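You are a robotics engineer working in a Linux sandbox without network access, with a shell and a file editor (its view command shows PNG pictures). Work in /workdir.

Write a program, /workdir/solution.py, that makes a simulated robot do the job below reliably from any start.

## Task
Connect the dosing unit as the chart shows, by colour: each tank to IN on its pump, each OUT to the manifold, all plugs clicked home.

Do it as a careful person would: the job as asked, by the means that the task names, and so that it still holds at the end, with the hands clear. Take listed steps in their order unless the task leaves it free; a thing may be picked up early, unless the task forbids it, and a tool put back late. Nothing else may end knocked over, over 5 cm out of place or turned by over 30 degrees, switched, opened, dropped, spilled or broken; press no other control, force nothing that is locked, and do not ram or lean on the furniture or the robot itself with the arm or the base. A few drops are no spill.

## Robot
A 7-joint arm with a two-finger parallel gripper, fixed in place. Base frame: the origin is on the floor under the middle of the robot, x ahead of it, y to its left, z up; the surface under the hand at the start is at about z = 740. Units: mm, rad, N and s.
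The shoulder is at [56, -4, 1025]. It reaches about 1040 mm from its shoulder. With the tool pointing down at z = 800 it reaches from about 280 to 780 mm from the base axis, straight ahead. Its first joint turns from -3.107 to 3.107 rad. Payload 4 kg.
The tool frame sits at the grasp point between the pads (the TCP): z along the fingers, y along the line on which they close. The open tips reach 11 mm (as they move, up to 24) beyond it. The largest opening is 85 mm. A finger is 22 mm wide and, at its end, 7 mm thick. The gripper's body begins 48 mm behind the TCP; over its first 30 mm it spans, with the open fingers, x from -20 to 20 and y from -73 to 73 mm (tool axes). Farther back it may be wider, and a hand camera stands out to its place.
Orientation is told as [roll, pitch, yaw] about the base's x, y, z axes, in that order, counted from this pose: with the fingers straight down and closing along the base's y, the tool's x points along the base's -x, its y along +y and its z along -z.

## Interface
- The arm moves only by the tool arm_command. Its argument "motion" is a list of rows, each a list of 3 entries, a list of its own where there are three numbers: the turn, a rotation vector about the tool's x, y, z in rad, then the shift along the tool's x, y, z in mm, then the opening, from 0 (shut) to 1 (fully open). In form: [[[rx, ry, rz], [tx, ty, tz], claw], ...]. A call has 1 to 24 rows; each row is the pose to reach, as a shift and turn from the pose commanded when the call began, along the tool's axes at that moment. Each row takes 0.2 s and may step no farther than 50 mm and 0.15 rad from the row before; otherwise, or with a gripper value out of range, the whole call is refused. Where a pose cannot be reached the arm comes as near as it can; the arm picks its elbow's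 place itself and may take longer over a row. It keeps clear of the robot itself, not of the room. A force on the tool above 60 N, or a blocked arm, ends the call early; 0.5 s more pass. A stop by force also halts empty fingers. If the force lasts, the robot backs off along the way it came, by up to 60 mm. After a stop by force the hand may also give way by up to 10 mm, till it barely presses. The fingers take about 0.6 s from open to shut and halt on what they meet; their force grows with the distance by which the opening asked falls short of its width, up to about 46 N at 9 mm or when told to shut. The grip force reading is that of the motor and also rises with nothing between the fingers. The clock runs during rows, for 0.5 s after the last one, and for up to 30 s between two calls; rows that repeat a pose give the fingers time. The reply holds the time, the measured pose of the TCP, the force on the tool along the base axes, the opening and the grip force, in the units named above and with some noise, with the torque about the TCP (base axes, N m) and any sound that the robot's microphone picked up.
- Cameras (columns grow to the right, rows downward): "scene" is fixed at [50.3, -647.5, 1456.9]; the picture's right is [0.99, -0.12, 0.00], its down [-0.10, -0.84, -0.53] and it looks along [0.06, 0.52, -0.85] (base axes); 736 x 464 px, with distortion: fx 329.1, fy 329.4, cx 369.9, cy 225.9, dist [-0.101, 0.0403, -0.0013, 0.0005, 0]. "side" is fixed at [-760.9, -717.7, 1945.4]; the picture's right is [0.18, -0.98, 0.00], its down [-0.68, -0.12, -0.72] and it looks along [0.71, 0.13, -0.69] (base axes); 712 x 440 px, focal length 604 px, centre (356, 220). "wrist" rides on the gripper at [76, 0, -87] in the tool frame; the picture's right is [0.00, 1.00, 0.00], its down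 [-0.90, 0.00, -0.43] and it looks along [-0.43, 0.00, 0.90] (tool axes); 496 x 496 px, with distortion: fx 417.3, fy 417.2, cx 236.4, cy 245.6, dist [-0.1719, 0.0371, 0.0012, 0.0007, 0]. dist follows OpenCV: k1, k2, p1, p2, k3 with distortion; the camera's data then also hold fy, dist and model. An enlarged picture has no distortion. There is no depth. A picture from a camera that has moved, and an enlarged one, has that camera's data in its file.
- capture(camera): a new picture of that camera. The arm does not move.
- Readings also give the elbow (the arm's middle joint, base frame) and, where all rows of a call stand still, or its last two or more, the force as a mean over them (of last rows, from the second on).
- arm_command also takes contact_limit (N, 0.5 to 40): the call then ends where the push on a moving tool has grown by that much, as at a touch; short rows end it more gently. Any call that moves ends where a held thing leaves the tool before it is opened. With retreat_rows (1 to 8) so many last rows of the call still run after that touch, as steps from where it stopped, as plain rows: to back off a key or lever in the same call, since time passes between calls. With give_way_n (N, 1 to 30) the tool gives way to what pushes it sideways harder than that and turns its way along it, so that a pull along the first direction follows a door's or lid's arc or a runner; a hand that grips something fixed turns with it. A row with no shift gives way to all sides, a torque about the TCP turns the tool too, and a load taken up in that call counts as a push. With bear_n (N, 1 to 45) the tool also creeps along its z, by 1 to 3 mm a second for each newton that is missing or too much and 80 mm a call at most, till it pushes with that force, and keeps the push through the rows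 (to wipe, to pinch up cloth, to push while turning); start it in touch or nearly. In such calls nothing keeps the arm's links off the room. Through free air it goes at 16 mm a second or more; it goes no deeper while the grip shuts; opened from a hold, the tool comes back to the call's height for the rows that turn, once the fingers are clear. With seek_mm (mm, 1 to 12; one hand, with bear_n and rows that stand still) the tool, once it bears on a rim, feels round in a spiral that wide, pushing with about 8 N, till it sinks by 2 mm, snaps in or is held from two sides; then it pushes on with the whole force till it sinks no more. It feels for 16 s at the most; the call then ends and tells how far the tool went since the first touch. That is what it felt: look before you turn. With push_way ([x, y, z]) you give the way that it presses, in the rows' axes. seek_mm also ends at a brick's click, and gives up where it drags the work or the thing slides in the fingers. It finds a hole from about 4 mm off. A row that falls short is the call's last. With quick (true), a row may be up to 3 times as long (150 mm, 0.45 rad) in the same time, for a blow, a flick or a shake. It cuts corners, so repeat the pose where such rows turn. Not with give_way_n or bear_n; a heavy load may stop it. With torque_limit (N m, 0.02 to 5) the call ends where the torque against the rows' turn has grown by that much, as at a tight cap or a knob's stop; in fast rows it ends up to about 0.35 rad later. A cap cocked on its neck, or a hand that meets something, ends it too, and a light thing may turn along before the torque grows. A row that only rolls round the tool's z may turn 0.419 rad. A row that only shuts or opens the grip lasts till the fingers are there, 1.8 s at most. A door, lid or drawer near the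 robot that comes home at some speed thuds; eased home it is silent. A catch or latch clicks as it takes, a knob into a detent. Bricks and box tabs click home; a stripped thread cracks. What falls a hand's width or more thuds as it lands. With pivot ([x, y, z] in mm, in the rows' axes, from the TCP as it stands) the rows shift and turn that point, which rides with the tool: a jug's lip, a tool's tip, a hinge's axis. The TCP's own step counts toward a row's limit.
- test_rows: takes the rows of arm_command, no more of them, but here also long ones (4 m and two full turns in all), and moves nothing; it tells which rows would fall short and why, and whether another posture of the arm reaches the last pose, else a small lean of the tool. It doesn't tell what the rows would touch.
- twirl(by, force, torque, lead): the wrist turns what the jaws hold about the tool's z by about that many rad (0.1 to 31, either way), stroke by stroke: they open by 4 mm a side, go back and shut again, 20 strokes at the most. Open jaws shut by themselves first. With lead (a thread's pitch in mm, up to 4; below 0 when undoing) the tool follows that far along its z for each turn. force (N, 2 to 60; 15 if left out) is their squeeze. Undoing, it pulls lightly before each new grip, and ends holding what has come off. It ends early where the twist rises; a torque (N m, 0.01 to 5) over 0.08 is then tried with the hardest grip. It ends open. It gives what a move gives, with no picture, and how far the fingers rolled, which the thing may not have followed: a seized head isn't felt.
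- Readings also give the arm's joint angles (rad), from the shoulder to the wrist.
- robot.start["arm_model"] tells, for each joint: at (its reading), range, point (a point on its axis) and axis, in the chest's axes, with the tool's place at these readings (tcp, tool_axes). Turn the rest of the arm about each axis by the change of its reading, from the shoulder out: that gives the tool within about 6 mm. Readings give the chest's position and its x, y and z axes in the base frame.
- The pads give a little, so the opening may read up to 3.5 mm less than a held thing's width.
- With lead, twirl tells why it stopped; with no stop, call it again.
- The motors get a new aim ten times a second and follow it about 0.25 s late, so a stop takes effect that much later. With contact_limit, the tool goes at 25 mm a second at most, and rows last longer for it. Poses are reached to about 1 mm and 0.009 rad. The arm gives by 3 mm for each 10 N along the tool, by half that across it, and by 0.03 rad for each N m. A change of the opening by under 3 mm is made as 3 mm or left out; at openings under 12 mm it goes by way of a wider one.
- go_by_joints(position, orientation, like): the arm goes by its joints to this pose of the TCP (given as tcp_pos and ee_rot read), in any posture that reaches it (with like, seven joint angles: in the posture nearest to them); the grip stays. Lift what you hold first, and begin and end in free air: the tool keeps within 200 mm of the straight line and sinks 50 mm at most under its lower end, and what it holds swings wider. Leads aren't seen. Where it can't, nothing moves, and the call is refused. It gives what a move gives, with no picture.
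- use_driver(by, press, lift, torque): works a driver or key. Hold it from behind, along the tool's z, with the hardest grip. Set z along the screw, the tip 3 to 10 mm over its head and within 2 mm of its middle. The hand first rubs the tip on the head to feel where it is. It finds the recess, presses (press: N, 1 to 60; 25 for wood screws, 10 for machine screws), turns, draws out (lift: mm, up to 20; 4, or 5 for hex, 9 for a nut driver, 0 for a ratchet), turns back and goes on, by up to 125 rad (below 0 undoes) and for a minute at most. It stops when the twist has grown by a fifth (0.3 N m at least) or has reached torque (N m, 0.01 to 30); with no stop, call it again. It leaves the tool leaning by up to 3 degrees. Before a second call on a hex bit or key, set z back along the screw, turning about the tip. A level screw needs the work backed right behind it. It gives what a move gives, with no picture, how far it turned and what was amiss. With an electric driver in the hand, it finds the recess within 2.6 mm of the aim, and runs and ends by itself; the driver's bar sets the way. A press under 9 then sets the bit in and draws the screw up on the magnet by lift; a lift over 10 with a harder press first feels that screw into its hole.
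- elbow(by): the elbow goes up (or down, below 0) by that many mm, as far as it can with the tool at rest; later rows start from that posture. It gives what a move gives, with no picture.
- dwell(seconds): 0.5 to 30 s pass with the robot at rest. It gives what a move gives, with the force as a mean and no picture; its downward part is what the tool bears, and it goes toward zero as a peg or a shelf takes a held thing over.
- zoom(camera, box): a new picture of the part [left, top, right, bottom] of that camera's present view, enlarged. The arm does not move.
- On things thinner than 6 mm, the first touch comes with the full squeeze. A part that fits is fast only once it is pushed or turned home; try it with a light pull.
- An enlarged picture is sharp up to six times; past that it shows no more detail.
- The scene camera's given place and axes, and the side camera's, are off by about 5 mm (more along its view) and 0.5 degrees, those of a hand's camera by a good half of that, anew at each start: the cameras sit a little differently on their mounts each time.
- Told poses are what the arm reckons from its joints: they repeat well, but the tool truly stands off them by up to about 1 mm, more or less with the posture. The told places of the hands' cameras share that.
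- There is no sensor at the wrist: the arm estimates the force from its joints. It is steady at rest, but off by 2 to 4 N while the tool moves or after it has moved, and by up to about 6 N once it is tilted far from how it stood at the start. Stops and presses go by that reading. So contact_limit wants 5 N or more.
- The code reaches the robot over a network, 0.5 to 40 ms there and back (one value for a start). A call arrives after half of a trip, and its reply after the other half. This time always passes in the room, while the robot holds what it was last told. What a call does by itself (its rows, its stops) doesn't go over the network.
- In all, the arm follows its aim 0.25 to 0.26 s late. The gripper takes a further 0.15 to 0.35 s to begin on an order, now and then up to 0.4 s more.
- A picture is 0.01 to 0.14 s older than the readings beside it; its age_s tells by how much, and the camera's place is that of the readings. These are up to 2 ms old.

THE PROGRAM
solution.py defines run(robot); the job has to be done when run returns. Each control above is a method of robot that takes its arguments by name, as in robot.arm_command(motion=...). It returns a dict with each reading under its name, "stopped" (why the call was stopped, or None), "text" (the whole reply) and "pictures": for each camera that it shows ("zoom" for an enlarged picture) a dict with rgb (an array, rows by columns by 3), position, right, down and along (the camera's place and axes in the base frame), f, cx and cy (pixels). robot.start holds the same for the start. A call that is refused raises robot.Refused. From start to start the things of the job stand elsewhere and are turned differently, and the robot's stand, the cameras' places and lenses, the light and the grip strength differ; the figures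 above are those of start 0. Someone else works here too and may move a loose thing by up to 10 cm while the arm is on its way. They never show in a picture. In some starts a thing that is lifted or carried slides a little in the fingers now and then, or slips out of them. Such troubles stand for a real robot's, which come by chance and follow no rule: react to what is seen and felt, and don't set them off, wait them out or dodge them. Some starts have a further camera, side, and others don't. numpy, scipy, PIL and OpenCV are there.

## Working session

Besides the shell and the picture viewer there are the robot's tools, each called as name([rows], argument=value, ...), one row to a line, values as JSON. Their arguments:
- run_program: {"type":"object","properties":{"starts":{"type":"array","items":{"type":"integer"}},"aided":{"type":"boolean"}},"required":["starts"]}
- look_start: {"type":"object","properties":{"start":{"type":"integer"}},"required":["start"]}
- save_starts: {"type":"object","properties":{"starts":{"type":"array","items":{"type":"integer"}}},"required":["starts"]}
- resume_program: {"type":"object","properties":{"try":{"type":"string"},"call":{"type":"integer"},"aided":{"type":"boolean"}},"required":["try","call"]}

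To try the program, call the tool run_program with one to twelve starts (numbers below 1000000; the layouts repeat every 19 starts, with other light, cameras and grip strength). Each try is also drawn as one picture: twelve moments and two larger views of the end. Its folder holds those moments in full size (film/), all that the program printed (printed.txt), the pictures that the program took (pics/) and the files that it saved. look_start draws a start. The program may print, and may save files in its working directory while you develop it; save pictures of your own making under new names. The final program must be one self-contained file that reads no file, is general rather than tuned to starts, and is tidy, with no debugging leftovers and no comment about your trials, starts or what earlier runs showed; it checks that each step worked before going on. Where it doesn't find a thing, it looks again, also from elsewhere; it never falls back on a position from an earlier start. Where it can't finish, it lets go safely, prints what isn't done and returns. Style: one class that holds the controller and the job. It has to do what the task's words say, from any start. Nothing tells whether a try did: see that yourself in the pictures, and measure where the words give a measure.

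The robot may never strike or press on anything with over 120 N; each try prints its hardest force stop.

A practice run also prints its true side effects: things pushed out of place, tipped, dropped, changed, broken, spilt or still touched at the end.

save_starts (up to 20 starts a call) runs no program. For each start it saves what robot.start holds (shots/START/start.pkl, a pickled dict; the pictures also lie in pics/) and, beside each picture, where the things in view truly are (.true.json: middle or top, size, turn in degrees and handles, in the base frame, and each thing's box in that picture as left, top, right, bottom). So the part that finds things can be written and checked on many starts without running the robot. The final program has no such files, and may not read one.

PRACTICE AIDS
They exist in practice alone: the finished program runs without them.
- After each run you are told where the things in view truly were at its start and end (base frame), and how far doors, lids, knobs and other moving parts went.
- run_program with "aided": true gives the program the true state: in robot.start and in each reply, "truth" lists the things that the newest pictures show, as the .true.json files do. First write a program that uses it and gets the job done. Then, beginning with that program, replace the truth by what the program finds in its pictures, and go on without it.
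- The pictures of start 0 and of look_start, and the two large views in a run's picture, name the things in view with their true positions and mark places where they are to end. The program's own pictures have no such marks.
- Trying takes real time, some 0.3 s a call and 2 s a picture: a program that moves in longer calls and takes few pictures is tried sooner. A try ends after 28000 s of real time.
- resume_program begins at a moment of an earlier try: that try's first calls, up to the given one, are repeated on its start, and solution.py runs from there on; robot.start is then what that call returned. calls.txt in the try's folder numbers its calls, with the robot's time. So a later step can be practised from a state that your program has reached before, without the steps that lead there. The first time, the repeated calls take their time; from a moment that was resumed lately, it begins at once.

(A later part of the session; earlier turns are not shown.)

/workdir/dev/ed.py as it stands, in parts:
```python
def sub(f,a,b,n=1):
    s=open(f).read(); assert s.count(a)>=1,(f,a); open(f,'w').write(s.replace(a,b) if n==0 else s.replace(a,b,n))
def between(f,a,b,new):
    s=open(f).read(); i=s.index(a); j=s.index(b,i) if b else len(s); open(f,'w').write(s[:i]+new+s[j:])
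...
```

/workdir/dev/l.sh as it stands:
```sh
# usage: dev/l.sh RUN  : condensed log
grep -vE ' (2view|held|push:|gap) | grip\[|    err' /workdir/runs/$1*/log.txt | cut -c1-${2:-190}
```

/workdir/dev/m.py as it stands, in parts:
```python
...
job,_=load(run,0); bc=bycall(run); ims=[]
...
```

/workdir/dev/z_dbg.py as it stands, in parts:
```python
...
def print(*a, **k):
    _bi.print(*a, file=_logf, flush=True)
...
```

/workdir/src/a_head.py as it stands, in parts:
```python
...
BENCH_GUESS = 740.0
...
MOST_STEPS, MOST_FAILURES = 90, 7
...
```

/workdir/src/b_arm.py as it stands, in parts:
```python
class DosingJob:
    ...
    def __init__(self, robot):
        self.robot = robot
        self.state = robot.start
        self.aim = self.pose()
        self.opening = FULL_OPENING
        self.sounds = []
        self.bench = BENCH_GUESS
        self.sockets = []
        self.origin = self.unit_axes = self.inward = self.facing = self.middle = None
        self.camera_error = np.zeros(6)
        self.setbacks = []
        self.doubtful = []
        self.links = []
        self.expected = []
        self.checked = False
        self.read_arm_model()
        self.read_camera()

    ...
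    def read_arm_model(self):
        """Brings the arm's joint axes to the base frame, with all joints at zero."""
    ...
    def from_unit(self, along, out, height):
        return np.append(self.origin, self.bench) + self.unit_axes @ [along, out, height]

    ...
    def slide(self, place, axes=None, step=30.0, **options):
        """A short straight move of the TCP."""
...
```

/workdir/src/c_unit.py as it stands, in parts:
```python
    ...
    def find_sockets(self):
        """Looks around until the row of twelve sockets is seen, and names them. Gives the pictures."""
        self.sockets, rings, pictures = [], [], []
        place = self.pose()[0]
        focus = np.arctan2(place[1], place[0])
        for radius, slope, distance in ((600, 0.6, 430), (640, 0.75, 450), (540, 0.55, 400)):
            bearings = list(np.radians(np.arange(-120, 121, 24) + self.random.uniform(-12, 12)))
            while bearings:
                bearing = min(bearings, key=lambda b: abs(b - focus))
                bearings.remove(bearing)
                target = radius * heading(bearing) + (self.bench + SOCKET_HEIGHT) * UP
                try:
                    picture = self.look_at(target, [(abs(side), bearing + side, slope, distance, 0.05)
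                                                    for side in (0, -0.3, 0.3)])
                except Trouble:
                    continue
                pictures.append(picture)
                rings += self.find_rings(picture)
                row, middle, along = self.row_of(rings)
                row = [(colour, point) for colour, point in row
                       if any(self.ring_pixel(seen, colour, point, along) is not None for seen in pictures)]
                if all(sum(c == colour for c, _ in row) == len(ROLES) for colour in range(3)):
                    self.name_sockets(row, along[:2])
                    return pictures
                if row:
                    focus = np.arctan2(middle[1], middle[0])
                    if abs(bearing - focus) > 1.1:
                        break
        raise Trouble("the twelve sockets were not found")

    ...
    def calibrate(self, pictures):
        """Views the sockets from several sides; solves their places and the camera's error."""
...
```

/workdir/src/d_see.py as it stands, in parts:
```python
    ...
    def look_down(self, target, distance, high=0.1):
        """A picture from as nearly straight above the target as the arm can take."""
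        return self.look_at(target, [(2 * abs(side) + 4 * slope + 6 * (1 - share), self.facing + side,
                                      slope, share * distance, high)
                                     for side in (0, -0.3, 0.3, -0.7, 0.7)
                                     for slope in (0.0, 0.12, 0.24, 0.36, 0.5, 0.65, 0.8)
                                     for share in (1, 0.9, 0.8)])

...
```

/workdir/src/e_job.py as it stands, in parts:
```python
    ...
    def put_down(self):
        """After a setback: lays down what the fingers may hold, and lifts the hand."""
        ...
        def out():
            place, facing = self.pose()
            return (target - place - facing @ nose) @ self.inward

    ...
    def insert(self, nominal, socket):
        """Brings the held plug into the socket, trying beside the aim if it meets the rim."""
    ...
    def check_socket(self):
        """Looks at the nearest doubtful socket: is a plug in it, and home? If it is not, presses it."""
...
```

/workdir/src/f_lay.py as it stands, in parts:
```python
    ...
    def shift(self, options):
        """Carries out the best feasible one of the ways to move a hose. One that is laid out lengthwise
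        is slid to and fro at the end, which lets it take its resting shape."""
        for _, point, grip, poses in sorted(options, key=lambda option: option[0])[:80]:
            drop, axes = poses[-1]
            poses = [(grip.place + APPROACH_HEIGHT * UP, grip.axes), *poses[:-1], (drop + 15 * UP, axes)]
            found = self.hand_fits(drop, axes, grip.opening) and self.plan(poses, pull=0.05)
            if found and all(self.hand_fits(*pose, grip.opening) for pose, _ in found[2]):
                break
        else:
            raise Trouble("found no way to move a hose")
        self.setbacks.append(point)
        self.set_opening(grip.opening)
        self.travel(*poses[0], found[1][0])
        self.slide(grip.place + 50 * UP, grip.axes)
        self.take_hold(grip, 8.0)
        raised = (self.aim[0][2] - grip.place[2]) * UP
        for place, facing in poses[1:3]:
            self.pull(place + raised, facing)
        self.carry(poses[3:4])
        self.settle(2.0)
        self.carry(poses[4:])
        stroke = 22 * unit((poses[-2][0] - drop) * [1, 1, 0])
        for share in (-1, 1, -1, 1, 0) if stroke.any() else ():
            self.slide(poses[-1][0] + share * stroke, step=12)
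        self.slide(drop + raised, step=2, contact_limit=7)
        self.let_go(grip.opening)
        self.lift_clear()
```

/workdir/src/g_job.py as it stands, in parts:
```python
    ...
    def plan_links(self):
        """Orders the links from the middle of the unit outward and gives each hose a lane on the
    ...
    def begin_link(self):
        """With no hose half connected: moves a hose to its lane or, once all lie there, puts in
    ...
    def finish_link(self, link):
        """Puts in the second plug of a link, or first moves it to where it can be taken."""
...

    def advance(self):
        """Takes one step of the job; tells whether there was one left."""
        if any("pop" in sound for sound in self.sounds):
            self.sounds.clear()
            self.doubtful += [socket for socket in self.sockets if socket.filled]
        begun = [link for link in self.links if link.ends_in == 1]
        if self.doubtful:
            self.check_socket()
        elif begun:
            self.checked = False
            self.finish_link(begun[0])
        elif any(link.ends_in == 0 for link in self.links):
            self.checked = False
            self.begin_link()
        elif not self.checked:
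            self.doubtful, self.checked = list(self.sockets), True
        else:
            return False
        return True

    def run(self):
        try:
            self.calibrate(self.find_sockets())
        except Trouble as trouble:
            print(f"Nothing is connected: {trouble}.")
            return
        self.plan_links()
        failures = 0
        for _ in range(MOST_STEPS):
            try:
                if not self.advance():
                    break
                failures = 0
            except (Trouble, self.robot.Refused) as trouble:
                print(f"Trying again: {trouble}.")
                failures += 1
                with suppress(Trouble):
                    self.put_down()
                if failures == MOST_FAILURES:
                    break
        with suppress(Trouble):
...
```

```bash
cd /workdir && cp -r src dev/src_021 && cat dev/ed.py dev/z_dbg.py dev/xp.sh dev/build.sh dev/off.py && sed -n 48,92p src/b_arm.py
```

```text
def sub(f,a,b,n=1):
    s=open(f).read(); assert s.count(a)>=1,(f,a); open(f,'w').write(s.replace(a,b) if n==0 else s.replace(a,b,n))
def between(f,a,b,new):
    s=open(f).read(); i=s.index(a); j=s.index(b,i) if b else len(s); open(f,'w').write(s[:i]+new+s[j:])
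A,B,C,D,E_,H=['/workdir/'+f for f in('src/a_head.py','src/b_arm.py','src/c_unit.py','src/d_see.py','src/e_job.py','dev/z_dbg.py')]
F,G='/workdir/src/f_lay.py','/workdir/src/g_job.py'


# ---- DEV HARNESS
import pickle as _pk, time as _tm
import builtins as _bi
_logf = open('log.txt', 'w')
def print(*a, **k):
    _bi.print(*a, file=_logf, flush=True)
np.set_printoptions(precision=1, suppress=True, linewidth=200)
def _d(job, v):
    if isinstance(v, Plug):
        m = v.mate
        return '%s%s/%d°%s' % (COLOURS[v.colour][0], job.to_unit(v.centre).round().astype(int).tolist(), np.degrees(wrap(v.yaw - job.facing)),
            '' if m is None else ('>S' if isinstance(m, Socket) else '>%d' % job.to_unit(m.centre)[0])) + ' s%.2f' % v.score
    if isinstance(v, Socket): return str(v)
    if isinstance(v, Link): return 'link ' + str(v.inner)
    if isinstance(v, list) and v and isinstance(v[0], Plug) and v[0].score <= 0: return 'to ' + _d(job, v[0])
    if isinstance(v, Grip): return 'grip%s w%d lean%d' % (job.to_unit(v.place).round().astype(int).tolist(), v.width, np.degrees(np.arcsin(-v.axes[2, 0])))
    if isinstance(v, float): return '%.2f' % v
    return None
class _Rob:
    def __init__(s, r): s.r = r; s.start = r.start; s.Refused = r.Refused; s.n = 0; s.t = 0; s.last = r.start
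    def __getattr__(s, k):
        f = getattr(s.r, k)
        def g(**kw):
            try: rep = f(**kw)
            except s.Refused as e:
                print('   #%d REFUSED %s %s from %s %s to %s %s' % (s.n, k, str(e)[:60], s.last['tcp_pos'], s.last['joint angles'], np.round(kw.get('position', 0)), [round(x, 2) for x in kw.get('like', [])])); raise
            s.n += 1; s.t = rep.get('clock', s.t)
            if 'tcp_pos' in rep: s.last = rep
            st = rep.get('stopped')
            if rep.get('heard') not in (None, '', 'snap') or (st and 'contact_limit' not in kw and 'seek_mm' not in kw): print('   #%d %s heard=%s stopped=%s F=%s' % (s.n, k, rep.get('heard'), st and st[:70], rep.get('force')))
            return rep
        return g
def _wrap(name, post=None, pre=True):
    f = getattr(DosingJob, name)
    def g(job, *a, **k):
        if pre: print('#%d t%.0f %s %s' % (job.robot.n + 1, job.robot.t, name, ' '.join(x for x in (_d(job, v) for v in a) if x)))
        r = f(job, *a, **k)
        if post: post(job, a, r)
        return r
    setattr(DosingJob, name, g)
def _state(job):
    d = {k: v for k, v in job.__dict__.items() if not callable(v) and k not in ('robot', 'sockets', 'state', 'doubtful', 'links')}
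    d['last_joints'] = job.joints()
    d['sockets'] = [(s.colour, s.role, s.place, s.filled) for s in job.sockets]
    return d
def _save(job, *_): _pk.dump(_state(job), open('job_%04d.pkl' % job.robot.n, 'wb'))
def _sv(job, a, r):
    print('    #%d survey %dp: %s' % (job.robot.n, len(r[1]), ' '.join('%s%d/%d%s' % (COLOURS[p.colour][0], *job.to_unit(p.centre)[:2], ('?' if p.score == 0 else '') + ('S' if isinstance(p.mate, Socket) else '*' if p.covered is not None and len(p.covered) else '')) for p in sorted(r[0], key=lambda p: job.to_unit(p.centre)[0])))); _save(job)
def _mh(job, a, r):
    job._held = r; c0, a0 = a[0]; c, ax = r; top = np.cross(a0, [0, 1, 0]); d = c - c0
    print('    #%d held d(along,top,side)=%.1f %.1f %.1f pitch %.1f yaw %.1f w=%.1f' % (job.robot.n, d @ a0, d @ top, d[1], np.degrees(ax @ top), np.degrees(ax[1]), job.state['grip_width']))
_f_push, _f_drive = DosingJob.push, DosingJob.drive
def _push(job, nose, home):
    job._push = nose, home, np.array(job.state['force']), []
    try: return _f_push(job, nose, home)
    finally: print('    #%d push: %s' % (job.robot.n, ' | '.join(job._push[3])))
def _drive(job, poses):
    try: _f_drive(job, poses)
    finally:
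        nose, home, z, rec = job._push; p, R = job.pose(); d = (p + R @ nose - home[0] - home[1] @ nose) @ job.unit_axes; f = (job.state['force'] - z) @ job.unit_axes
        rec.append('%.1f F%.0f%s' % (d[1], f[1], ' ' + job.state['heard'] if job.state.get('heard') else ''))
DosingJob.push, DosingJob.drive = _push, _drive
_wrap('calibrate', lambda j, a, r: (print('    err', j.camera_error * [1, 1, 1, 1000, 1000, 1000], 'bench %.1f dist %.0f facing %.0f' % (j.bench, j.origin @ j.inward[:2], np.degrees(j.facing))), _save(j)))
_wrap('survey', _sv, False); _wrap('connect'); _wrap('berth'); _wrap('berth_spots', lambda j, a, r: print('    to', *[_d(j, s) for s in r[:1]]), False)
_wrap('loose_end_spots', lambda j, a, r: print('    spots', *[_d(j, s) for s in r[:2]]))
_wrap('can_take', lambda j, a, r: r or print('    cannot take: crowd %.0f crossed %.0f route %s' % (j.crowding(j.plug_grip(a[0]), a[0].colour, a[3], a[2]), j.crossed_at(a[0], a[3]), bool(j.route(a[0], a[1])))), False)
_wrap('press_home'); _wrap('put_down')
_wrap('take_hold', lambda j, a, r: print('    #%d %s dz %.1f width %.1f' % (j.robot.n, _d(j, a[0]), j.pose()[0][2] - a[0].place[2], j.state['grip_width'])), False)
_wrap('fit_plug', lambda j, a, r: len(a[1]) > 1 and print('    #%d 2view %s moved %s pitch %.0f' % (j.robot.n, _d(j, r), j.to_unit(r.centre) - j.to_unit(a[0].centre), np.degrees(r.axis[2]))), False)
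_wrap('measure_held', _mh, False);
_wrap('seat_gap', lambda j, a, r: print('    #%d gap %s %s' % (j.robot.n, a[0], r if r is None else round(r, 1))), False)
def run(robot):
    job = DosingJob(_Rob(robot))
    try:
        job.run()
    except SystemExit: pass
    finally:
        for p in (print, _bi.print): p('END t%.0f cpu %.0f filled %d home %d' % (job.robot.t, _tm.process_time(), sum(s.filled for s in job.sockets), sum(s.home for s in job.sockets)))
# usage: dev/xp.sh RUN CALL experiment.py  -> solution.py for resume_program
cd /workdir; sh dev/build.sh dbg >/dev/null
python3 - "$1" "$2" >> solution.py <<'P'
import sys,glob,base64
run,call=sys.argv[1],int(sys.argv[2])
ds=sorted(glob.glob('/workdir/runs/'+run+'/job_*.pkl')); ok=[f for f in ds if int(f[-8:-4])<=call] or ds[:1]
print("import base64 as _b64\n_STATE=%r\n_CALL=%d"%(base64.b64encode(open(ok[-1],'rb').read()),call))
print('''def resumed(robot, opening):
    job = DosingJob.__new__(DosingJob); d = _pk.loads(_b64.b64decode(_STATE)); socks = d.pop('sockets')
    job.__dict__.update(d); job.robot = _Rob(robot); job.robot.n = _CALL; job.state = robot.start; job.doubtful = []
    job.sockets = [Socket(*s) for s in socks]
    for i, s in enumerate(job.sockets): s.partner = job.sockets[i ^ 1]
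    job.links = []; job.plan_links(); job.__dict__.setdefault('expected', []); job.checked = False
    for s in job.sockets: s.home = s.filled
    if 'tcp_pos' not in job.state or job.state['tcp_pos'] is None: job.state = job.robot.dwell(seconds=0.5)
    job.aim = job.pose(); job.opening = float(opening)
    return job''')
P
cat "$3" >> solution.py; python3 -m py_compile solution.py
cd /workdir; cat src/[a-y]_*.py src/z_run.py > solution.py; [ "$1" = dbg ] && cat dev/z_dbg.py >> solution.py; python3 -m py_compile solution.py; wc -l solution.py
import sys,json,glob,pickle,os,re; sys.path.insert(0,'/workdir/dev'); sys.path.insert(0,'/workdir')
import numpy as np, cv2
from show import mont
import types
S=types.ModuleType('S'); sys.modules['S']=S
exec(compile(''.join(open(f).read() for f in sorted(glob.glob('/workdir/src/*.py'))),'solution.py','exec'),S.__dict__)
np.set_printoptions(precision=2, suppress=True, linewidth=170)
class Fake:
    def __init__(s,start): s.start=start
def loadpic(f):
    d=json.load(open(f[:-4]+'.json')); d={k:(np.array(v) if isinstance(v,list) else v) for k,v in d.items()}
    d['rgb']=cv2.imread(f)[...,::-1].copy(); d['name']=os.path.basename(f); return d
def pics(run,kind=''):
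    fs=[f for f in glob.glob(run+'/pics/*.png') if ('wrist' in f or 'zoom' in f) and '/000_' not in f and kind in f]
    return sorted(fs,key=lambda f:int(os.path.basename(f).split('_')[0]))
def load(run,call=0):
    """job as saved at the last dump at or before call (first dump if none)"""
    n=int(re.search(r'start(\d+)',run).group(1))
    st=pickle.load(open(f'/workdir/shots/{n%19}/start.pkl','rb'))
    st['pictures']['wrist']=loadpic(run+'/pics/000_wrist.png')
    job=S.DosingJob(Fake(st))
    ds=sorted(glob.glob(run+'/job*.pkl')); ok=[f for f in ds if f.endswith('job.pkl') or int(f[-8:-4])<=call] or ds[:1]
    if ok:
        d=pickle.load(open(ok[-1],'rb')); socks=d.pop('sockets'); job.__dict__.update(d)
        job.sockets=[S.Socket(**s) if isinstance(s,dict) else S.Socket(*s) for s in socks]; job.links=[]
        for i,s in enumerate(job.sockets): s.partner=job.sockets[i^1]
        job.plan_links()
    return job,pics(run)
def bycall(run):
    """call number -> picture file"""
    cs=[int(l.split()[0]) for l in open(run+'/calls.txt') if l.split()[-1] in('capture','zoom')]
    return dict(zip(cs,pics(run)))
def toolpose(job,p):
    A=np.column_stack([job.camera_axes[k] for k in('right','down','along')])
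    return A
def truth(run):
    n=int(re.search(r'start(\d+)',run).group(1))
    return json.load(open(f'/workdir/shots/{n%19}/pics/000_side.true.json'))['things']
                np.array(points), np.array(axes))

    def postures(self, place, axes):
        """Joint angles for each elbow swivel and both wrist flips, and what each costs."""
        upper, fore, hand = self.lengths
        reach = place - hand * axes[:, 2] - self.shoulder
        span = np.linalg.norm(reach)
        ahead = reach / span
        left = unit(np.cross(UP, ahead))
        along = (upper ** 2 - fore ** 2 + span ** 2) / (2 * span)
        out = np.sqrt(max(upper ** 2 - along ** 2, 1.0))
        elbow = along * ahead + out * (np.outer(np.cos(SWIVELS), np.cross(ahead, left))
                                       + np.outer(np.sin(SWIVELS), left))
        q1, q2 = np.arctan2(elbow[:, 1], elbow[:, 0]), np.arccos(unit(elbow)[:, 2])
        frame = turn(2, q1) @ turn(1, q2)
        forearm = np.einsum("nji,nj->ni", frame, unit(reach - elbow))
        q3 = -np.arctan2(forearm[:, 1], forearm[:, 0])
        q4 = np.arccos(np.clip(forearm[:, 2], -1, 1))
        frame = frame @ turn(2, -q3) @ turn(1, q4)
        wrist = frame.transpose(0, 2, 1) @ axes @ self.home[1].T
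        q5 = -np.arctan2(wrist[:, 1, 2], wrist[:, 0, 2])
        q6 = np.arccos(np.clip(wrist[:, 2, 2], -1, 1))
        q7 = -np.arctan2(wrist[:, 2, 1], -wrist[:, 2, 0])
        joints = wrap(np.vstack([np.stack([q1, q2, q3, q4, q5, q6, q7], 1),
                                 np.stack([q1, q2, q3, q4, q5 + np.pi, -q6, q7 + np.pi], 1)]))
        margin = np.minimum(joints - self.low, self.high - joints) * [1, 1, 1, 4, 1, 1, 1]
        kink = np.abs(joints[:, 5])
        elbow = np.tile(elbow + self.shoulder, (2, 1))
        pole = np.linalg.norm(elbow[:, :2] - STAND_POLE, axis=1)
        cost = (1.5 * np.tile(SWIVELS, 2) ** 2 + 8 * (np.maximum(0, 0.5 - margin) ** 2).sum(1)
                + 8 * np.maximum(0, 0.6 - kink) ** 2 + 6 * np.maximum(0, 0.35 - joints[:, 1]) ** 2
                + (np.maximum(0, 220 - pole) / 60) ** 2)
        cost[(margin.min(1) < 0.14) | (kink < 0.2) | (joints[:, 1] < 0.1) | (pole < 150)
             | (elbow[:, 2] < self.bench + 380) | (span > upper + fore - 12)] = np.inf
        return joints, cost

    @staticmethod
    def between(start, end):
        """Poses at small steps on the straight way from start to end, without the first."""
        twist = Rotation.from_matrix(start[1].T @ end[1]).as_rotvec()
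        shift = end[0] - start[0]
        count = int(max(np.linalg.norm(shift) / 50, np.linalg.norm(twist) / 0.25)) + 1
        return [(start[0] + part * shift, start[1] @ cv2.Rodrigues(part * twist)[0])
                for part in np.arange(1, count + 1) / count]
```

```bash
cd /workdir && python3 - <<'P'
import sys; sys.path.insert(0,'/workdir/dev')
from ed import *
sub(B,"        self.checked = False\n        self.read_arm_model()","        self.checked = False\n        self.random = np.random.default_rng(0)\n        self.read_arm_model()")
between(G,"    def advance(self):",None,'''    def advance(self):
        """Takes one step of the job; tells whether there was one left."""
        if any("pop" in sound for sound in self.sounds):
            self.sounds.clear()
            self.doubtful += [socket for socket in self.sockets if socket.filled]
        begun = [link for link in self.links if link.ends_in == 1]
        if not self.links:
            self.calibrate(self.find_sockets())
            self.plan_links()
        elif self.doubtful:
            self.check_socket()
        elif begun:
            self.checked = False
            self.finish_link(begun[0])
        elif any(link.ends_in == 0 for link in self.links):
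            self.checked = False
            self.begin_link()
        elif not self.checked:
            self.doubtful, self.checked = list(self.sockets), True
        else:
            return False
        return True

    def run(self):
        failures = 0
        for _ in range(MOST_STEPS):
            try:
                if not self.advance():
                    break
                failures = 0
            except (Trouble, self.robot.Refused) as trouble:
                print(f"Trying again: {trouble}.")
                failures += 1
                with suppress(Trouble, self.robot.Refused):
                    self.put_down()
                if failures == MOST_FAILURES:
                    break
        if not self.links:
            print("Nothing is connected: the sockets were not found.")
            return
        with suppress(Trouble, self.robot.Refused):
            self.look_down(self.from_unit(self.middle, 150, 0), 500)
        missing = [str(socket) for socket in self.sockets if not socket.home]
        print(f"Not clicked home: {', '.join(missing)}." if missing else "All twelve plugs are home.")
''')
sub(C,"        self.sockets, rings, pictures = [], [], []\n","        self.sockets, self.bench, self.camera_error = [], BENCH_GUESS, np.zeros(6)\n        rings, pictures = [], []\n")
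sub(F,'''        """Carries out the best feasible one of the ways to move a hose. One that is laid out lengthwise
        is slid to and fro at the end, which lets it take its resting shape."""''','''        """Carries out the best feasible one of the ways to move a hose."""''')
between(F,"        stroke = 22 *","        self.slide(drop + raised, step=2","")
sub('/workdir/dev/xp.sh',"job.checked = False","job.checked = False; job.random = np.random.default_rng(0)")
P
ls runs | tail -30; cat dev/m.py dev/land.py dev/fe.py dev/t10.py
```

```text
014_start46
015_start58
015_start59
015_start60
015_start61
015_start62
015_start63
016_start64
016_start65
016_start66
016_start67
016_start68
016_start69
016_start70
016_start71
017_start64
018_start69
019_start64
019_start65
019_start72
019_start73
019_start74
019_start75
019_start76
019_start77
020_start74
021_start67
021_start69
021_start74
021_start75
# usage: m.py run cols [from to] : stitched top view of each survey (pictures since the last hold)
import sys; sys.path.insert(0,'/workdir/dev')
from off import *
run=glob.glob('/workdir/runs/'+sys.argv[1]+'*')[0]; cols=int(sys.argv[2]); lo,hi=(int(sys.argv[3]),int(sys.argv[4])) if len(sys.argv)>3 else (0,99999)
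job,_=load(run,0); bc=bycall(run); ims=[]
sv=[(int(m[1]),int(m[2])) for m in re.finditer(r'#(\d+) survey (\d+)p',open(run+'/log.txt').read())]
a,o=np.meshgrid(np.arange(-360,1150,1.7),np.arange(-30,430,1.7)); P=np.dstack([a,o,0*a+5])@job.unit_axes.T+np.append(job.origin,job.bench)
for n,k in sv:
    if not lo<=n<=hi: continue
    im=np.zeros(a.shape+(3,),np.uint8); near=np.full(a.shape,np.inf)
    for c in [c for c in bc if c<=n][-k:]:
        q=loadpic(bc[c]); q['any']=q['rgb'][...,0]; px=job.project(q,P).astype(np.float32); d=np.linalg.norm((P-q['position'])[...,:2],axis=-1)
        b=job.shows(q,P)&(d<near); near[b]=d[b]; im[b]=cv2.remap(q['rgb'],px,None,cv2.INTER_LINEAR)[b]
    for s in range(-300,1101,100): cv2.putText(im,str(s),(int((s+360)/1.7)-8,12),0,.35,(255,0,255))
    cv2.putText(im,'#%d'%n,(4,260),0,.7,(255,255,0),2); ims.append(im)
while len(ims)%cols: ims.append(0*ims[0])
cv2.imwrite('/workdir/dev/v.png',np.vstack([np.hstack(ims[i:i+cols]) for i in range(0,len(ims),cols)])[...,::-1])
# landing errors of berth moves, in the spot's frame (ahead, outward)
import sys,glob,re,numpy as np
for pre in sys.argv[1:]:
  for run in sorted(glob.glob('/workdir/runs/'+pre+'*')):
    L=open(run+'/log.txt').read().split('\n'); prev=None; tgt=None; out=[]
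    for l in L:
        m=re.search(r'survey \d+p: (.*)',l)
        if m:
            cur=[(c,int(a),int(b)) for c,a,b in re.findall(r'([ybg])(-?\d+)/(-?\d+)(?![\d?])',m[1])]
            if tgt and prev:
                c,s,o,y=tgt; new=[np.array(p[1:]) for p in cur if p[0]==c and all(q[0]!=c or np.hypot(p[1]-q[1],p[2]-q[2])>4 for q in prev)]
                side=-np.sign(y); ax=np.array([-np.sin(np.radians(y)),-np.cos(np.radians(y))]); la=np.array([-ax[1],ax[0]])*side
                e=sorted([((p-[s,o])@la,(p-[s,o])@ax) for p in new if np.linalg.norm(p-[s,o])<260])
                out.append('%s%d:'%(c,s)+' '.join('%d,%d'%(b,a) for a,b in e)+'|')
            prev=cur; tgt=None
        m=re.search(r' to (\w)\[(-?\d+), (-?\d+), 8\]/(-?\d+)',l)
        if m: tgt=(m[1],int(m[2]),int(m[3]),int(m[4]))
        if 'Trying' in l: tgt=None
    print(run[-2:],*out[:9])
# where do free ends land, given where the hose lay
import sys,glob,re
rows=[]
for f in sorted(glob.glob('/workdir/runs/'+sys.argv[1]+'*/log.txt')):
    L=open(f).read().split('\n'); last=''
    for i,l in enumerate(L):
        if ' survey ' in l and len(l.split())>5: last=l
        m=re.search(r' connect (\w)\[(-?\d+), (\d+), \d+\]/(-?\d+)°>(-?\d+) s\S+ (.*)',l)
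        if m:
            o=min(re.findall(m[1]+r'(-?\d+)/(\d+)',last),key=lambda p:abs(int(p[0])-int(m[5])))
            nx=next((re.search(r'\w\[(-?\d+), (\d+), \d+\]/(-?\d+)°>S',x) for x in L[i+1:] if re.search(r'°>S',x) and 'loose_end ' not in x),None)
            j=next((k for k in range(i+1,len(L)) if '°>S' in L[k] and 'loose_end ' not in L[k]),None)
            rows.append((m[6],f.split('start')[1][:-8],'inner %s/%s %s° outer %s/%s -> %s %s'%(m[2],m[3],m[4],*o,nx and '%s/%s %s°'%nx.groups(),'DRAG' if j and 'spots' in L[j] else '')))
for r in sorted(rows): print(*r)
# offline: re-run survey analysis + lane plan on logged surveys
import sys,time; sys.path.insert(0,'/workdir/dev')
from off import *
for pre in sys.argv[2:]:
    run=glob.glob('/workdir/runs/'+pre+'*')[0]; bc=bycall(run)
    sv=[(int(m[1]),int(m[2])) for m in re.finditer(r'#(\d+) survey (\d+)p',open(run+'/log.txt').read())]
    for n,k in sv[:int(sys.argv[1])]:
        job,_=load(run,n); job.setbacks=[]; job.state=dict(job.state); job.state['joint angles']=job.last_joints
        ps=iter([job.develop(loadpic(bc[c])) for c in [c for c in bc if c<=n][-k:]])
        def ld(*a):
            try: return next(ps)
            except StopIteration: raise S.Trouble('x')
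        job.look_down=ld; t=time.time()
        plugs,pictures=job.survey(lambda seen: False)
        hoses=[p for i,p in enumerate(plugs) if isinstance(p.mate,S.Plug) and p.mate not in plugs[:i]]; t1=time.time()
        m=job.next_move(hoses,[l for l in job.links if l.ends_in==0])
        f=lambda p:'%s%d/%d%s%s'%('ybg'[p.colour],job.to_unit(p.centre)[0],job.to_unit(p.mate.centre)[0],'?'*int(p.mate.score==0),'*'*(len(p.covered)>0))
        print(pre[-2:],n,*[f(p) for p in sorted(hoses,key=lambda p:job.to_unit(p.centre)[0])],'->',m and (f(m[0]),str(m[1].inner)),'%.0f+%.1fs'%(t1-t,time.time()-t1))
```

```bash
cd /workdir && python3 dev/m.py 019_start76 2 && python3 -c "
import cv2; im=cv2.imread('/workdir/dev/v.png'); print(im.shape)" && sh dev/l.sh 019_start76 150 | head -120
```

```text
(2710, 1778, 3)
#10 t10 calibrate 
    #56 survey 7p: b-37/623?* b71/595? b86/179 b165/223* y170/117 g208/52* y271/190 g297/36* y421/120* y488/98* g580/113* b609/84* b613/124* g625/121*
#57 t106 berth g[625, 122, 8]/5°>580 s0.91 link yellow IN
    to y[-98, 105, 8]/24° s-0.16
    #109 survey 7p: g-210/165 g-38/95 b-15/632?* b21/606? b88/182 b167/225* y171/119 g209/55* y272/192 g298/40* y418/124 y484/80 b607/87 b698/89
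#110 t249 berth b[608, 87, 8]/0°>698 s0.85 link green OUT
    to g[812, 105, 8]/-35° s-0.01
    #152 survey 5p: g-210/165 g-38/96 b87/182* b166/226* y170/119 g208/55* y271/192 g297/39* y418/123 y483/79 b759/92 b893/168
#153 t350 berth y[418, 124, 8]/35°>483 s0.96 link yellow OUT
    to y[512, 80, 8]/-35° s-0.01
    #194 survey 5p: g-209/165 g-38/96 b87/182* b166/226* y170/119 g208/54* y271/192 g297/39* y525/89 y597/153 b759/92 b892/169
#195 t482 berth b[893, 169, 8]/-39°>759 s0.82 link blue OUT
    to b[682, 105, 8]/-35° s-0.74
    #236 survey 5p: g-210/165 g-38/95 b87/182* b166/226* y170/120 g208/55* y271/192 g297/39* y525/88 y598/154 b643/95 b765/174
#237 t590 berth g[-210, 165, 8]/39°>-38 s0.82 link green OUT
    to g[822, 105, 8]/-4° s-0.68
    #281 survey 4p: b87/182* b166/226* y170/119 g208/55* y271/192 g297/39* y525/88 y598/154 b643/95 b765/174 g825/99 g1000/164
#282 t685 berth y[271, 193, 8]/-41°>170 s0.94 link yellow IN
    to y[-98, 105, 8]/24° s-0.16
    #328 survey 6p: y-222/183 y-67/105 b88/182 b167/225 g209/55 g297/39 y525/88 y598/154 b643/95 b765/174 g826/99 g1001/164
#329 t814 berth b[167, 226, 8]/-29°>88 s0.96 link blue IN
    to b[72, 105, 8]/35° s-0.48
    #374 survey 5p: y-224/180 y-70/102 b-17/171 b45/132 g208/52 g298/36 y527/86 y601/152 b645/93 b768/172 g828/98 g1004/162
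#378 t923 connect g[298, 37, 8]/8°>208 s0.94 green IN
    #412 survey 1p: b-12/177? b47/133 g309/85S y525/86* y597/157?*
#416 t980 connect g[309, 85, 8]/34°>S s0.97 green tank
    #464 survey 5p: y-224/180 y-69/102 b-17/171 b46/133 y527/86 y600/151 b645/93 b768/172 g828/98 g1004/162
#468 t1062 connect y[527, 87, 8]/-41°>600 s0.98 yellow OUT
   #470 REFUSED go_by_joints it found no way there; nothing moved from [196.0, -659.5, 1461.6] [-1.278, 0.159, 0.363, 1.328, 1.728, -0.52, 1.463] to [
    #507 survey 1p: y518/127S b644/95 b759/178?
#511 t1138 connect y[518, 128, 8]/-54°>S s0.98 yellow manifold
    #558 survey 4p: y-222/182 y-68/104 b-15/173 b45/136 b644/95 b765/174 g826/99 g1001/163
#562 t1232 connect b[46, 135, 8]/47°>-15 s0.99 blue IN
    #597 survey 1p: y-262/253? y-68/102 b164/146S
#601 t1296 connect b[164, 147, 8]/64°>S s0.99 blue tank
    #644 survey 4p: y-224/180 y-70/102 b646/93 b768/172 g828/98 g1004/162
#648 t1371 connect b[646, 93, 8]/-24°>768 s0.99 blue OUT
    #685 survey 1p: b622/131S g828/97 g1039/411?
#689 t1431 connect b[623, 132, 8]/-55°>S s0.99 blue manifold
    #730 survey 3p: y-224/180 y-69/102 g828/98 g1004/162
#734 t1497 connect y[-70, 103, 8]/16°>-224 s0.98 yellow IN
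    #769 survey 1p: y62/135S
#773 t1560 connect y[61, 135, 8]/57°>S s0.98 yellow tank
    #810 survey 2p: g826/99 g1001/163
#814 t1637 connect g[826, 100, 8]/-6°>1001 s0.76 green OUT
    #849 survey 1p: g727/132S
#853 t1692 connect g[729, 132, 8]/-57°>S s0.93 green manifold
All twelve plugs are home.
END t1762 cpu 202 filled 12 home 12
```

View /workdir/dev/v.png

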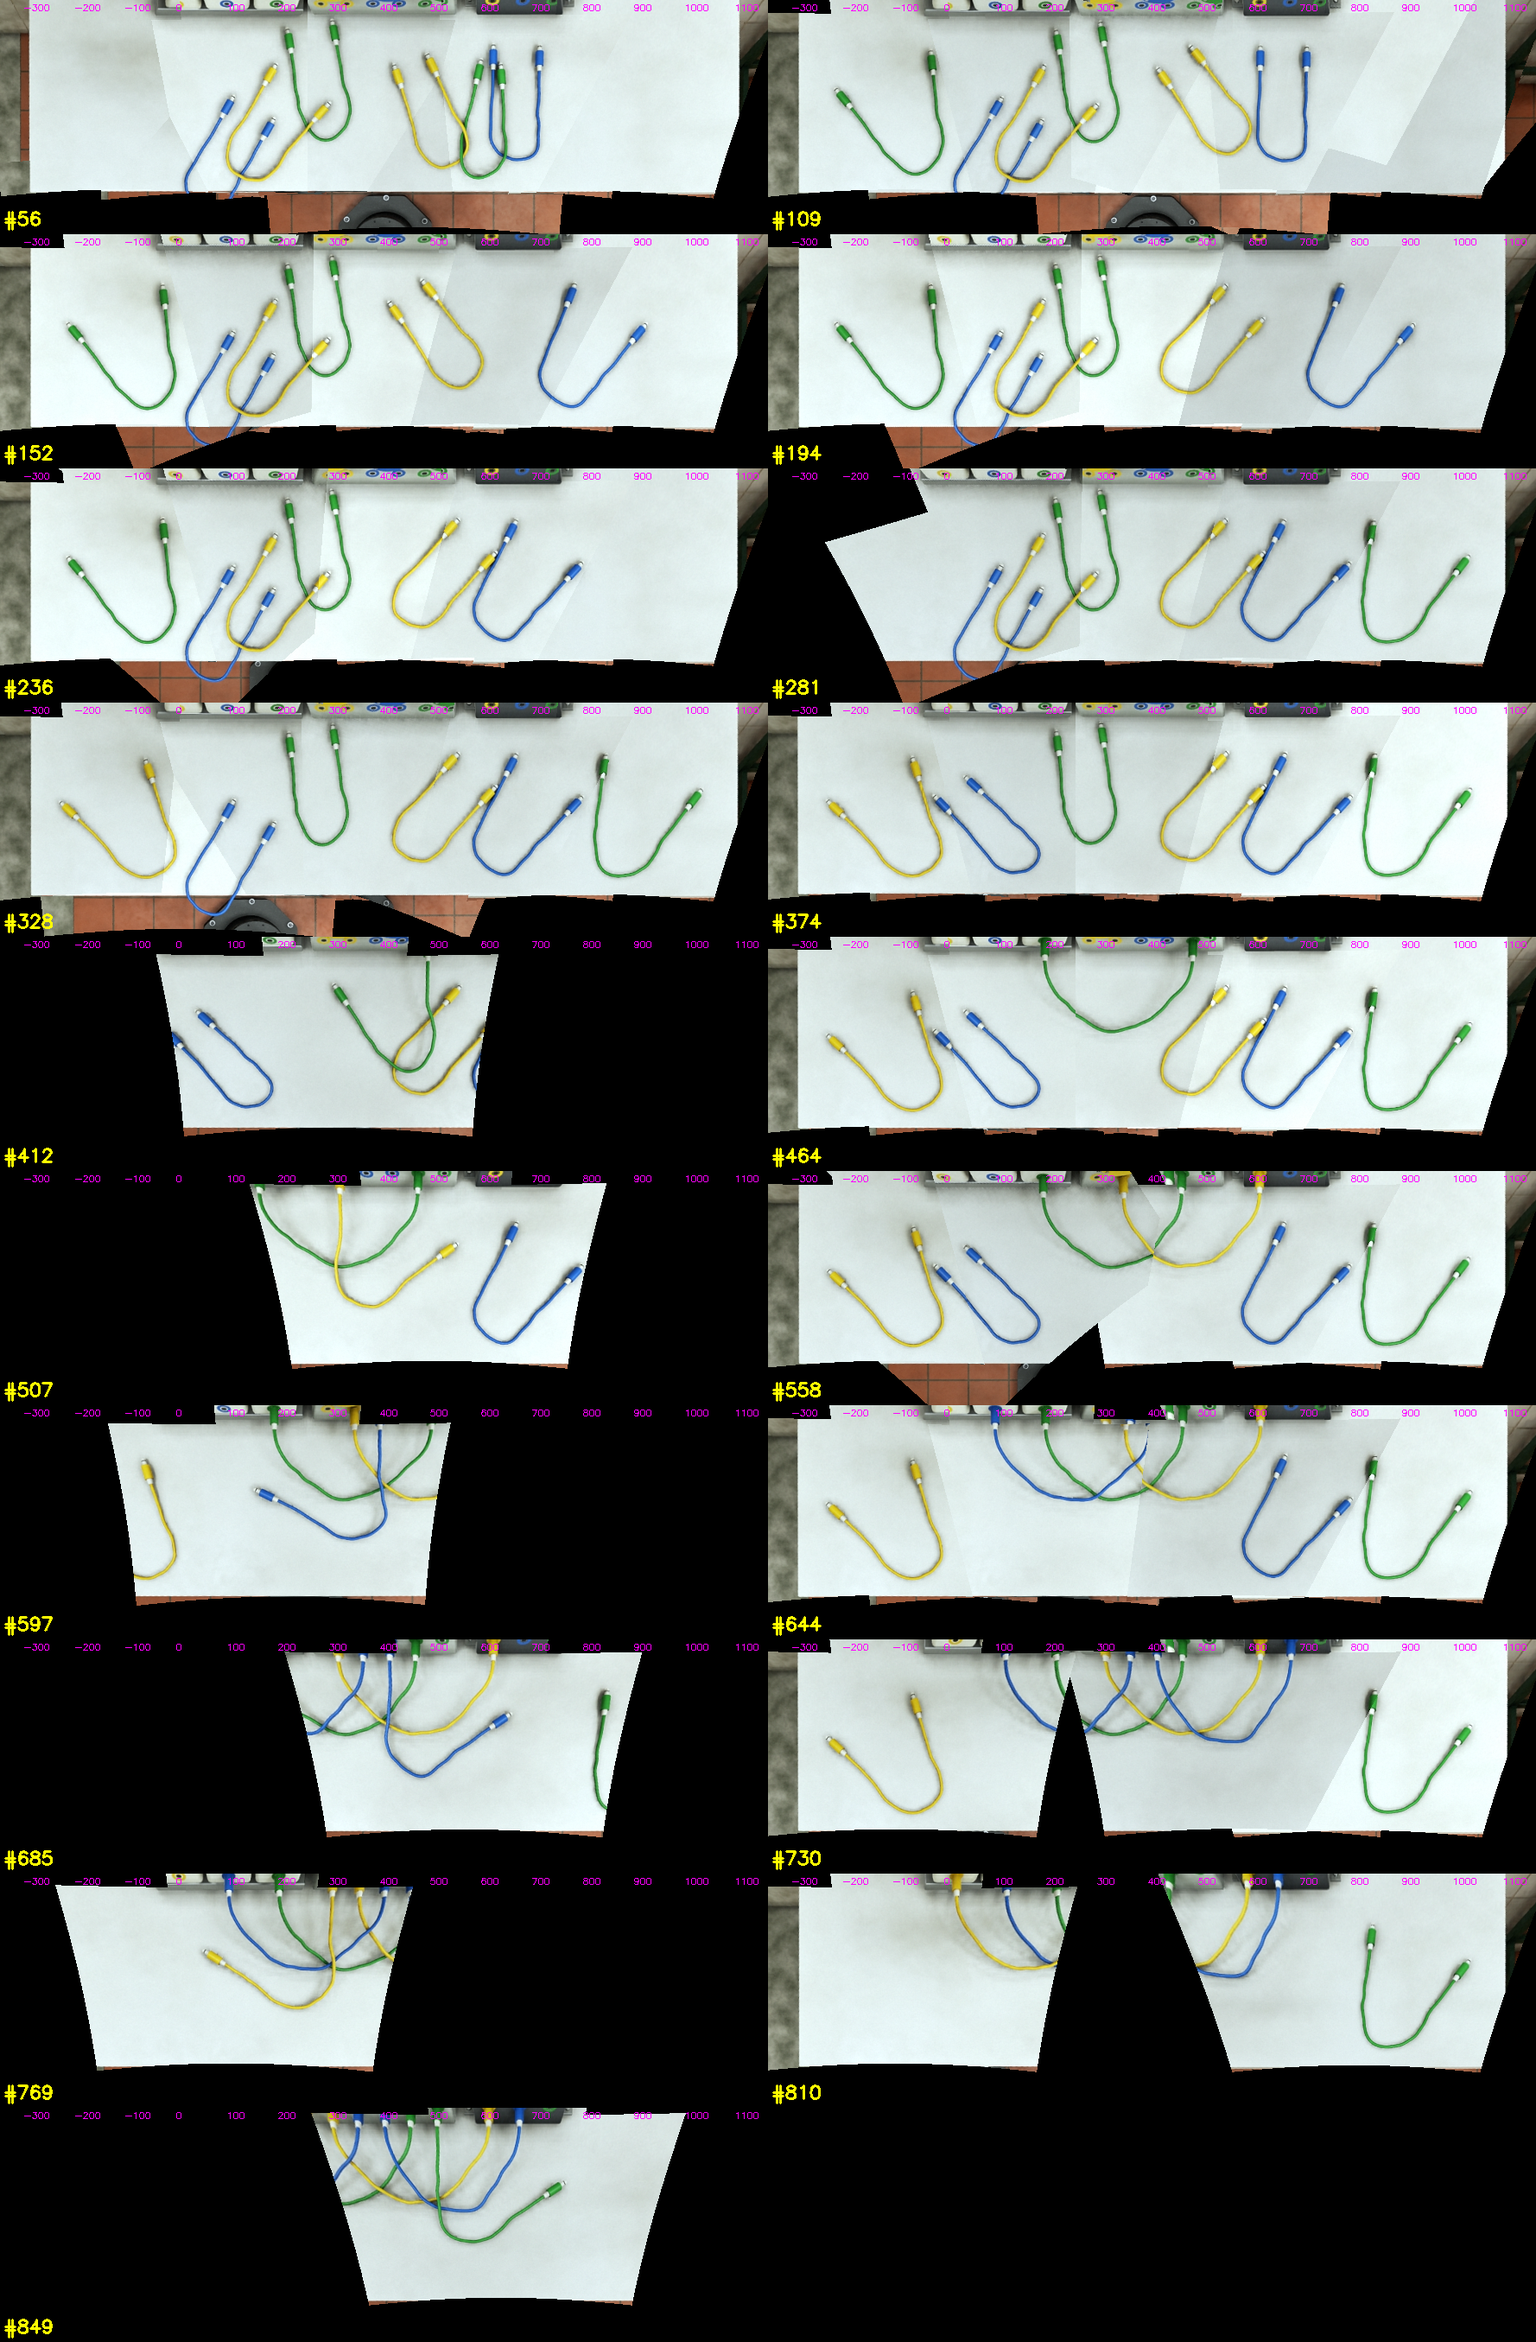

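```bash
cd /workdir && python3 dev/land.py 015 016 2>&1 | cut -c1-260; cat dev/x6.py | head -60; cat dev/ls.py
```

```text
58 y-144:-4,10 -1,87| b690:-6,-15 -10,109| g192:0,62 -2,82| g868:1,42 -31,161| y522:-10,50 -11,76| y522:0,17 -9,100| g192:-5,-35 -6,16| b24:2,-24 -20,29|
59 y-143:-2,56 -15,140| g859:-100,-132 -14,-52| b25:-2,0 -7,39| g859:2,38 -30,164| b691:-8,-23 -7,102| y523:0,-1 10,63| b25:-4,-8 -17,131| g271:|
60 y-144:-5,-20 -16,89| g878:0,60 -24,151| y522:0,-13 -8,69| b24:0,0 -9,80| g192:-6,-32 5,-1|
61 y-143:-4,6 -22,154| b25:-3,3 -54,119| g879:| y523:-11,53 -11,76| g203:-22,-77 4,40| y523:0,-1 -8,17| b25:-18,126| y-153:| y523:-2,-9 0,13|
62 g869:| y-153:| y523:| b25:-3,-6 -23,141| b691:-13,-31 -6,99| g193:-18,-70 1,39| y523:0,16 -9,105| g859:2,-1 12,155|
63 y-144:-5,11 -18,139| g192:| g858:2,19 -15,130| y522:0,14 -10,103| g192:-53,-112 8,51| g192:1,1| b24:0,-5 -25,142| y-144:| b24:-3,-8 -19,138|
64 y-98:0,91 -39,173| b52:-1,0 -18,116| g202:-14,-60 0,29| g802:-4,66 -25,152| b662:-7,-19 -8,103| g852:0,0 -14,60| g822:4,21 -12,112| b662:| b632:|
65 y-158:| y532:-3,75 -12,92| y522:-51,-94 -24,-86| y512:| g752:-2,-10 -13,101| b652:-14,-20 -5,83| g812:-2,-4 -18,135| b652:-10,-41 -14,3| y-138:|
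66 y-107:-7,-5 -9,96| g203:32,0 37,54| b53:-16,85 -7,112| g873:0,27 -13,122| y533:-3,13 -19,147| g873:| g763:1,0 -32,217| b663:-11,-21 -6,82| y523:0,29 -12,104|
67 g822:3,40 -20,136| y-98:4,86 -34,173| b52:-18,87 -6,119| y512:0,15 -11,109| g202:-9,-54 7,32| y-98:-7,18 -12,122|
68 y-107:-6,16 -9,108| g203:-5,-37 3,36| g873:2,6 -24,152| y513:-52,101 -56,122| g873:1,-11 -17,138| g873:-1,45 -19,149| y513:-1,3 -4,91| b673:-9,-17 -7,94|
69 y-97:0,51 -26,158| g213:-12,-31 4,78| b723:-11,-21 -5,87| g873:-1,-11 -13,120| y513:0,21 -10,113|
70 y-127:-9,-42 -3,34| g203:-9,-42 -2,17| b723:-16,76 -8,115| g873:3,70 -12,141| y513:-14,100 -8,119| b663:-1,21 -16,138| g853:3,0 -25,153| y513:2,37 -1,98|
71 y-138:-21,113 -14,135| g202:6,27 -15,157| b722:-10,-21 -6,89| g862:| y512:-1,34 -8,88| y-138:-5,43 -7,111| y-138:-11,-54 2,69| g802:4,0 -10,186| b662:-10,-24 -6,92|
WAYS = {'A': ((1.04, 1.25), (0.98, 0.98), (0.55, 0.84), (0.17, 0.5)),
        'C': ((1.12, 1.2), (1.12, 1.08), (0.75, 0.95), (0.4, 0.72), (0.12, 0.36)),
        'D': ((1.35, 1.2), (1.35, 1.1), (0.8, 0.95), (0.42, 0.72), (0.14, 0.36))}
def lay(job, plug, link, spot, name):
    plug = job.inner_end(plug, link)
    picture = job.look_down(plug.hose[len(plug.hose) // 2], 360)
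    for _, point, grip, poses in sorted(job.lifts(plug, link, [spot], [], picture), key=lambda o: o[0]):
        drop, axes = poses[-1]; ax = spot.axis
        off = (np.linalg.norm(plug.hose - point, axis=1).argmin() - len(plug.hose) // 2) * 5
        way = [job.stretched(drop + r * HANGING_LENGTH * ax + h * (HANGING_LENGTH + abs(off)) * UP, axes) for r, h in WAYS[name]]
        poses = [(grip.place + 75 * UP, grip.axes), *poses[:2], *way, (drop + 15 * UP, axes)]
        found = job.plan(poses, pull=0.05)
        if found and all(job.hand_fits(*pose, grip.opening) for pose, _ in found[2]): break
    else: raise Trouble('no way')
    job.set_opening(grip.opening); job.travel(*poses[0], found[1][0]); job.slide(grip.place + 50 * UP, grip.axes)
    job.take_hold(grip, 8.0)
    for p in poses[1:3]: job.pull(*p)
    job.carry(poses[3:4]); job.settle(3.0); job.carry(poses[4:])
    job.slide(drop, step=2, contact_limit=7); job.let_go(grip.opening); job.lift_clear()
    tilt = way[1][1] @ axes.T @ UP
    return 'off %d lean %.2f tilt %.2f' % (off, np.arcsin(grip.axes[2, 0]), tilt @ np.cross(ax, UP) * link.side)
def run(robot):
    job = DosingJob(_Rob(robot)); job.calibrate(job.find_sockets()); job.plan_links()
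    n = 0
    for link in job.links[-2:]:
        at = job.from_unit(job.middle + link.side * 350, 100, 0); spot = None
        for i in range(10):
            job.setbacks = []
            try:
                plugs, pictures = job.survey(lambda seen: any(p.colour == 1 and p.mate for p in seen), at)
                plug = min([p for p in plugs if p.colour == 1 and isinstance(p.mate, Plug)], key=lambda p: np.linalg.norm(p.centre - at))
                if spot:
                    la = np.cross(spot.axis, UP) * link.side
                    e = sorted(((p.centre - spot.centre) @ la, (p.centre - spot.centre) @ spot.axis) for p in (plug, plug.mate))
                    print('LAND %s %d %s : %d %d %d %d' % (name, link.side, info, *e[0], *e[1]))
                if i == 9: break
                name = 'ACD'[n % 3]; n += 1
                spot = Plug(1, job.from_unit(job.middle + link.side * (455 - 20 * (i % 2)), 105, 8), heading(job.facing - link.side * (0.6 - 0.2 * (i % 2))))
                info = lay(job, plug, link, spot, name); at = spot.centre + 30 * link.side * job.unit_axes[:, 0]
            except (Trouble, ValueError) as t:
                print('Trying again', t); spot = None
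                with suppress(Trouble): job.put_down()
import sys,glob,re,numpy as np
R={}
for run in sorted(glob.glob('/workdir/runs/'+sys.argv[1]+'*')):
    o=[]
    for l in open(run+'/log.txt'):
        m=re.match(r'LAND (\w+) (-?1) off (-?\d+) lean (\S+) tilt (\S+) : (.*)',l)
        if m:
            v=list(map(int,m[6].split())); R.setdefault(m[1],[]).append(v+[float(m[5])]); o.append('%s%s(%s):%d,%d'%(m[1],'LR'[m[2]=='1'],m[5],v[0],v[2]))
        elif 'Trying' in l: o.append('T')
    print(run[-2:],*o)
for k,v in R.items():
    v=np.array(v); print(k,len(v),'inner %.0f+-%.0f ahead %.0f | outer %.0f+-%.0f ahead %.0f | width %.0f+-%.0f'%(v[:,0].mean(),v[:,0].std(),v[:,1].mean(),v[:,2].mean(),v[:,2].std(),v[:,3].mean(),(v[:,2]-v[:,0]).mean(),(v[:,2]-v[:,0]).std()))
```

```bash
cd /workdir && for r in runs/015* runs/016* runs/019*; do python3 - $r <<'P'
import sys,re
L=open(sys.argv[1]+'/log.txt').read().split('\n'); out=[]
for i,l in enumerate(L):
    m=re.search(r'(loose_end_spots|connect) (\w)\[(-?\d+), (-?\d+), \d+\]/(-?\d+)°>S',l)
    if m:
        if m[1]=='connect': out.append('C')
        else:
            g=next((x for x in L[i+1:i+5] if 'grip[' in x),''); g=re.search(r'w(\d+)',g)
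            out.append('%s%s/%s/%s:w%s'%(m[2],m[3],m[4],m[5],g and g[1]))
    if 'Trying' in l: out.append('T')
print(sys.argv[1][-2:],*out[:22])
P
done
```

```text
58 T T C C b317/30/53:w6 T b376/32/127:wNone T b376/32/128:wNone T b377/32/127:wNone T b376/32/127:wNone T b376/32/127:wNone T b377/32/127:wNone T
59 C C C C y114/110/42:w6 C C
60 C C C C C C
61 T T T C C C T T T T T T T
62 T T C C b203/111/43:w6 b239/101/-2:w16 C C T T T T T T T
63 T C C C C T y94/37/18:w6 C C
64 C C C b623/370/-136:wNone T b623/370/-137:wNone T b623/370/-137:wNone T b623/370/-137:wNone T b623/369/-137:wNone T b623/370/-138:wNone T b623/369/-137:wNone T
65 g272/136/44:w16 C T y455/84/-41:w16 T y395/28/-6:w6 T y383/28/-6:w6 T y292/44/65:w6 y483/26/12:wNone T y475/44/0:w6 T y606/98/-22:wNone T y606/104/-25:wNone T y606/104/-25:wNone T y607/99/-22:wNone T
66 C C C C C C
67 C C b204/110/50:w6 C C C C
68 C C C C C C
69 C C C T b241/31/15:w6 g271/75/-14:w6 g382/56/-73:w6 g287/160/178:w16 g270/128/150:w16 T g258/130/143:w16 g250/114/134:w16 g278/170/158:w16 g290/177/163:w16 g293/169/159:w16 g295/178/164:w6 T g393/165/-166:w6 T g247/84/95:w6 T g247/85/80:w6
70 C C b193/98/42:w6 C C C C
71 C C C C C C
64 C C b210/109/40:w6 C C C C
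65 g236/144/61:w16 C C C C C C
72 C y553/180/-66:w6 y510/126/-50:w6 y428/180/-64:w6 y495/159/-58:w6 y417/193/-66:w6 y503/152/-58:w6 y494/49/-26:w6 C T C C C y119/103/43:w6 y192/62/-19:w6 T y238/26/-49:w6 b247/31/-34:w6 b183/115/81:w16 b272/12/-9:w6 T b229/34/3:w6
73 C T T g64/202/82:w16 C C b134/104/39:w6 C y20/108/42:w6 C C
74 T T T T T T T
75 C C C C C C
76 C C C C C C
77 g546/84/-68:w6 C C C C C C
```

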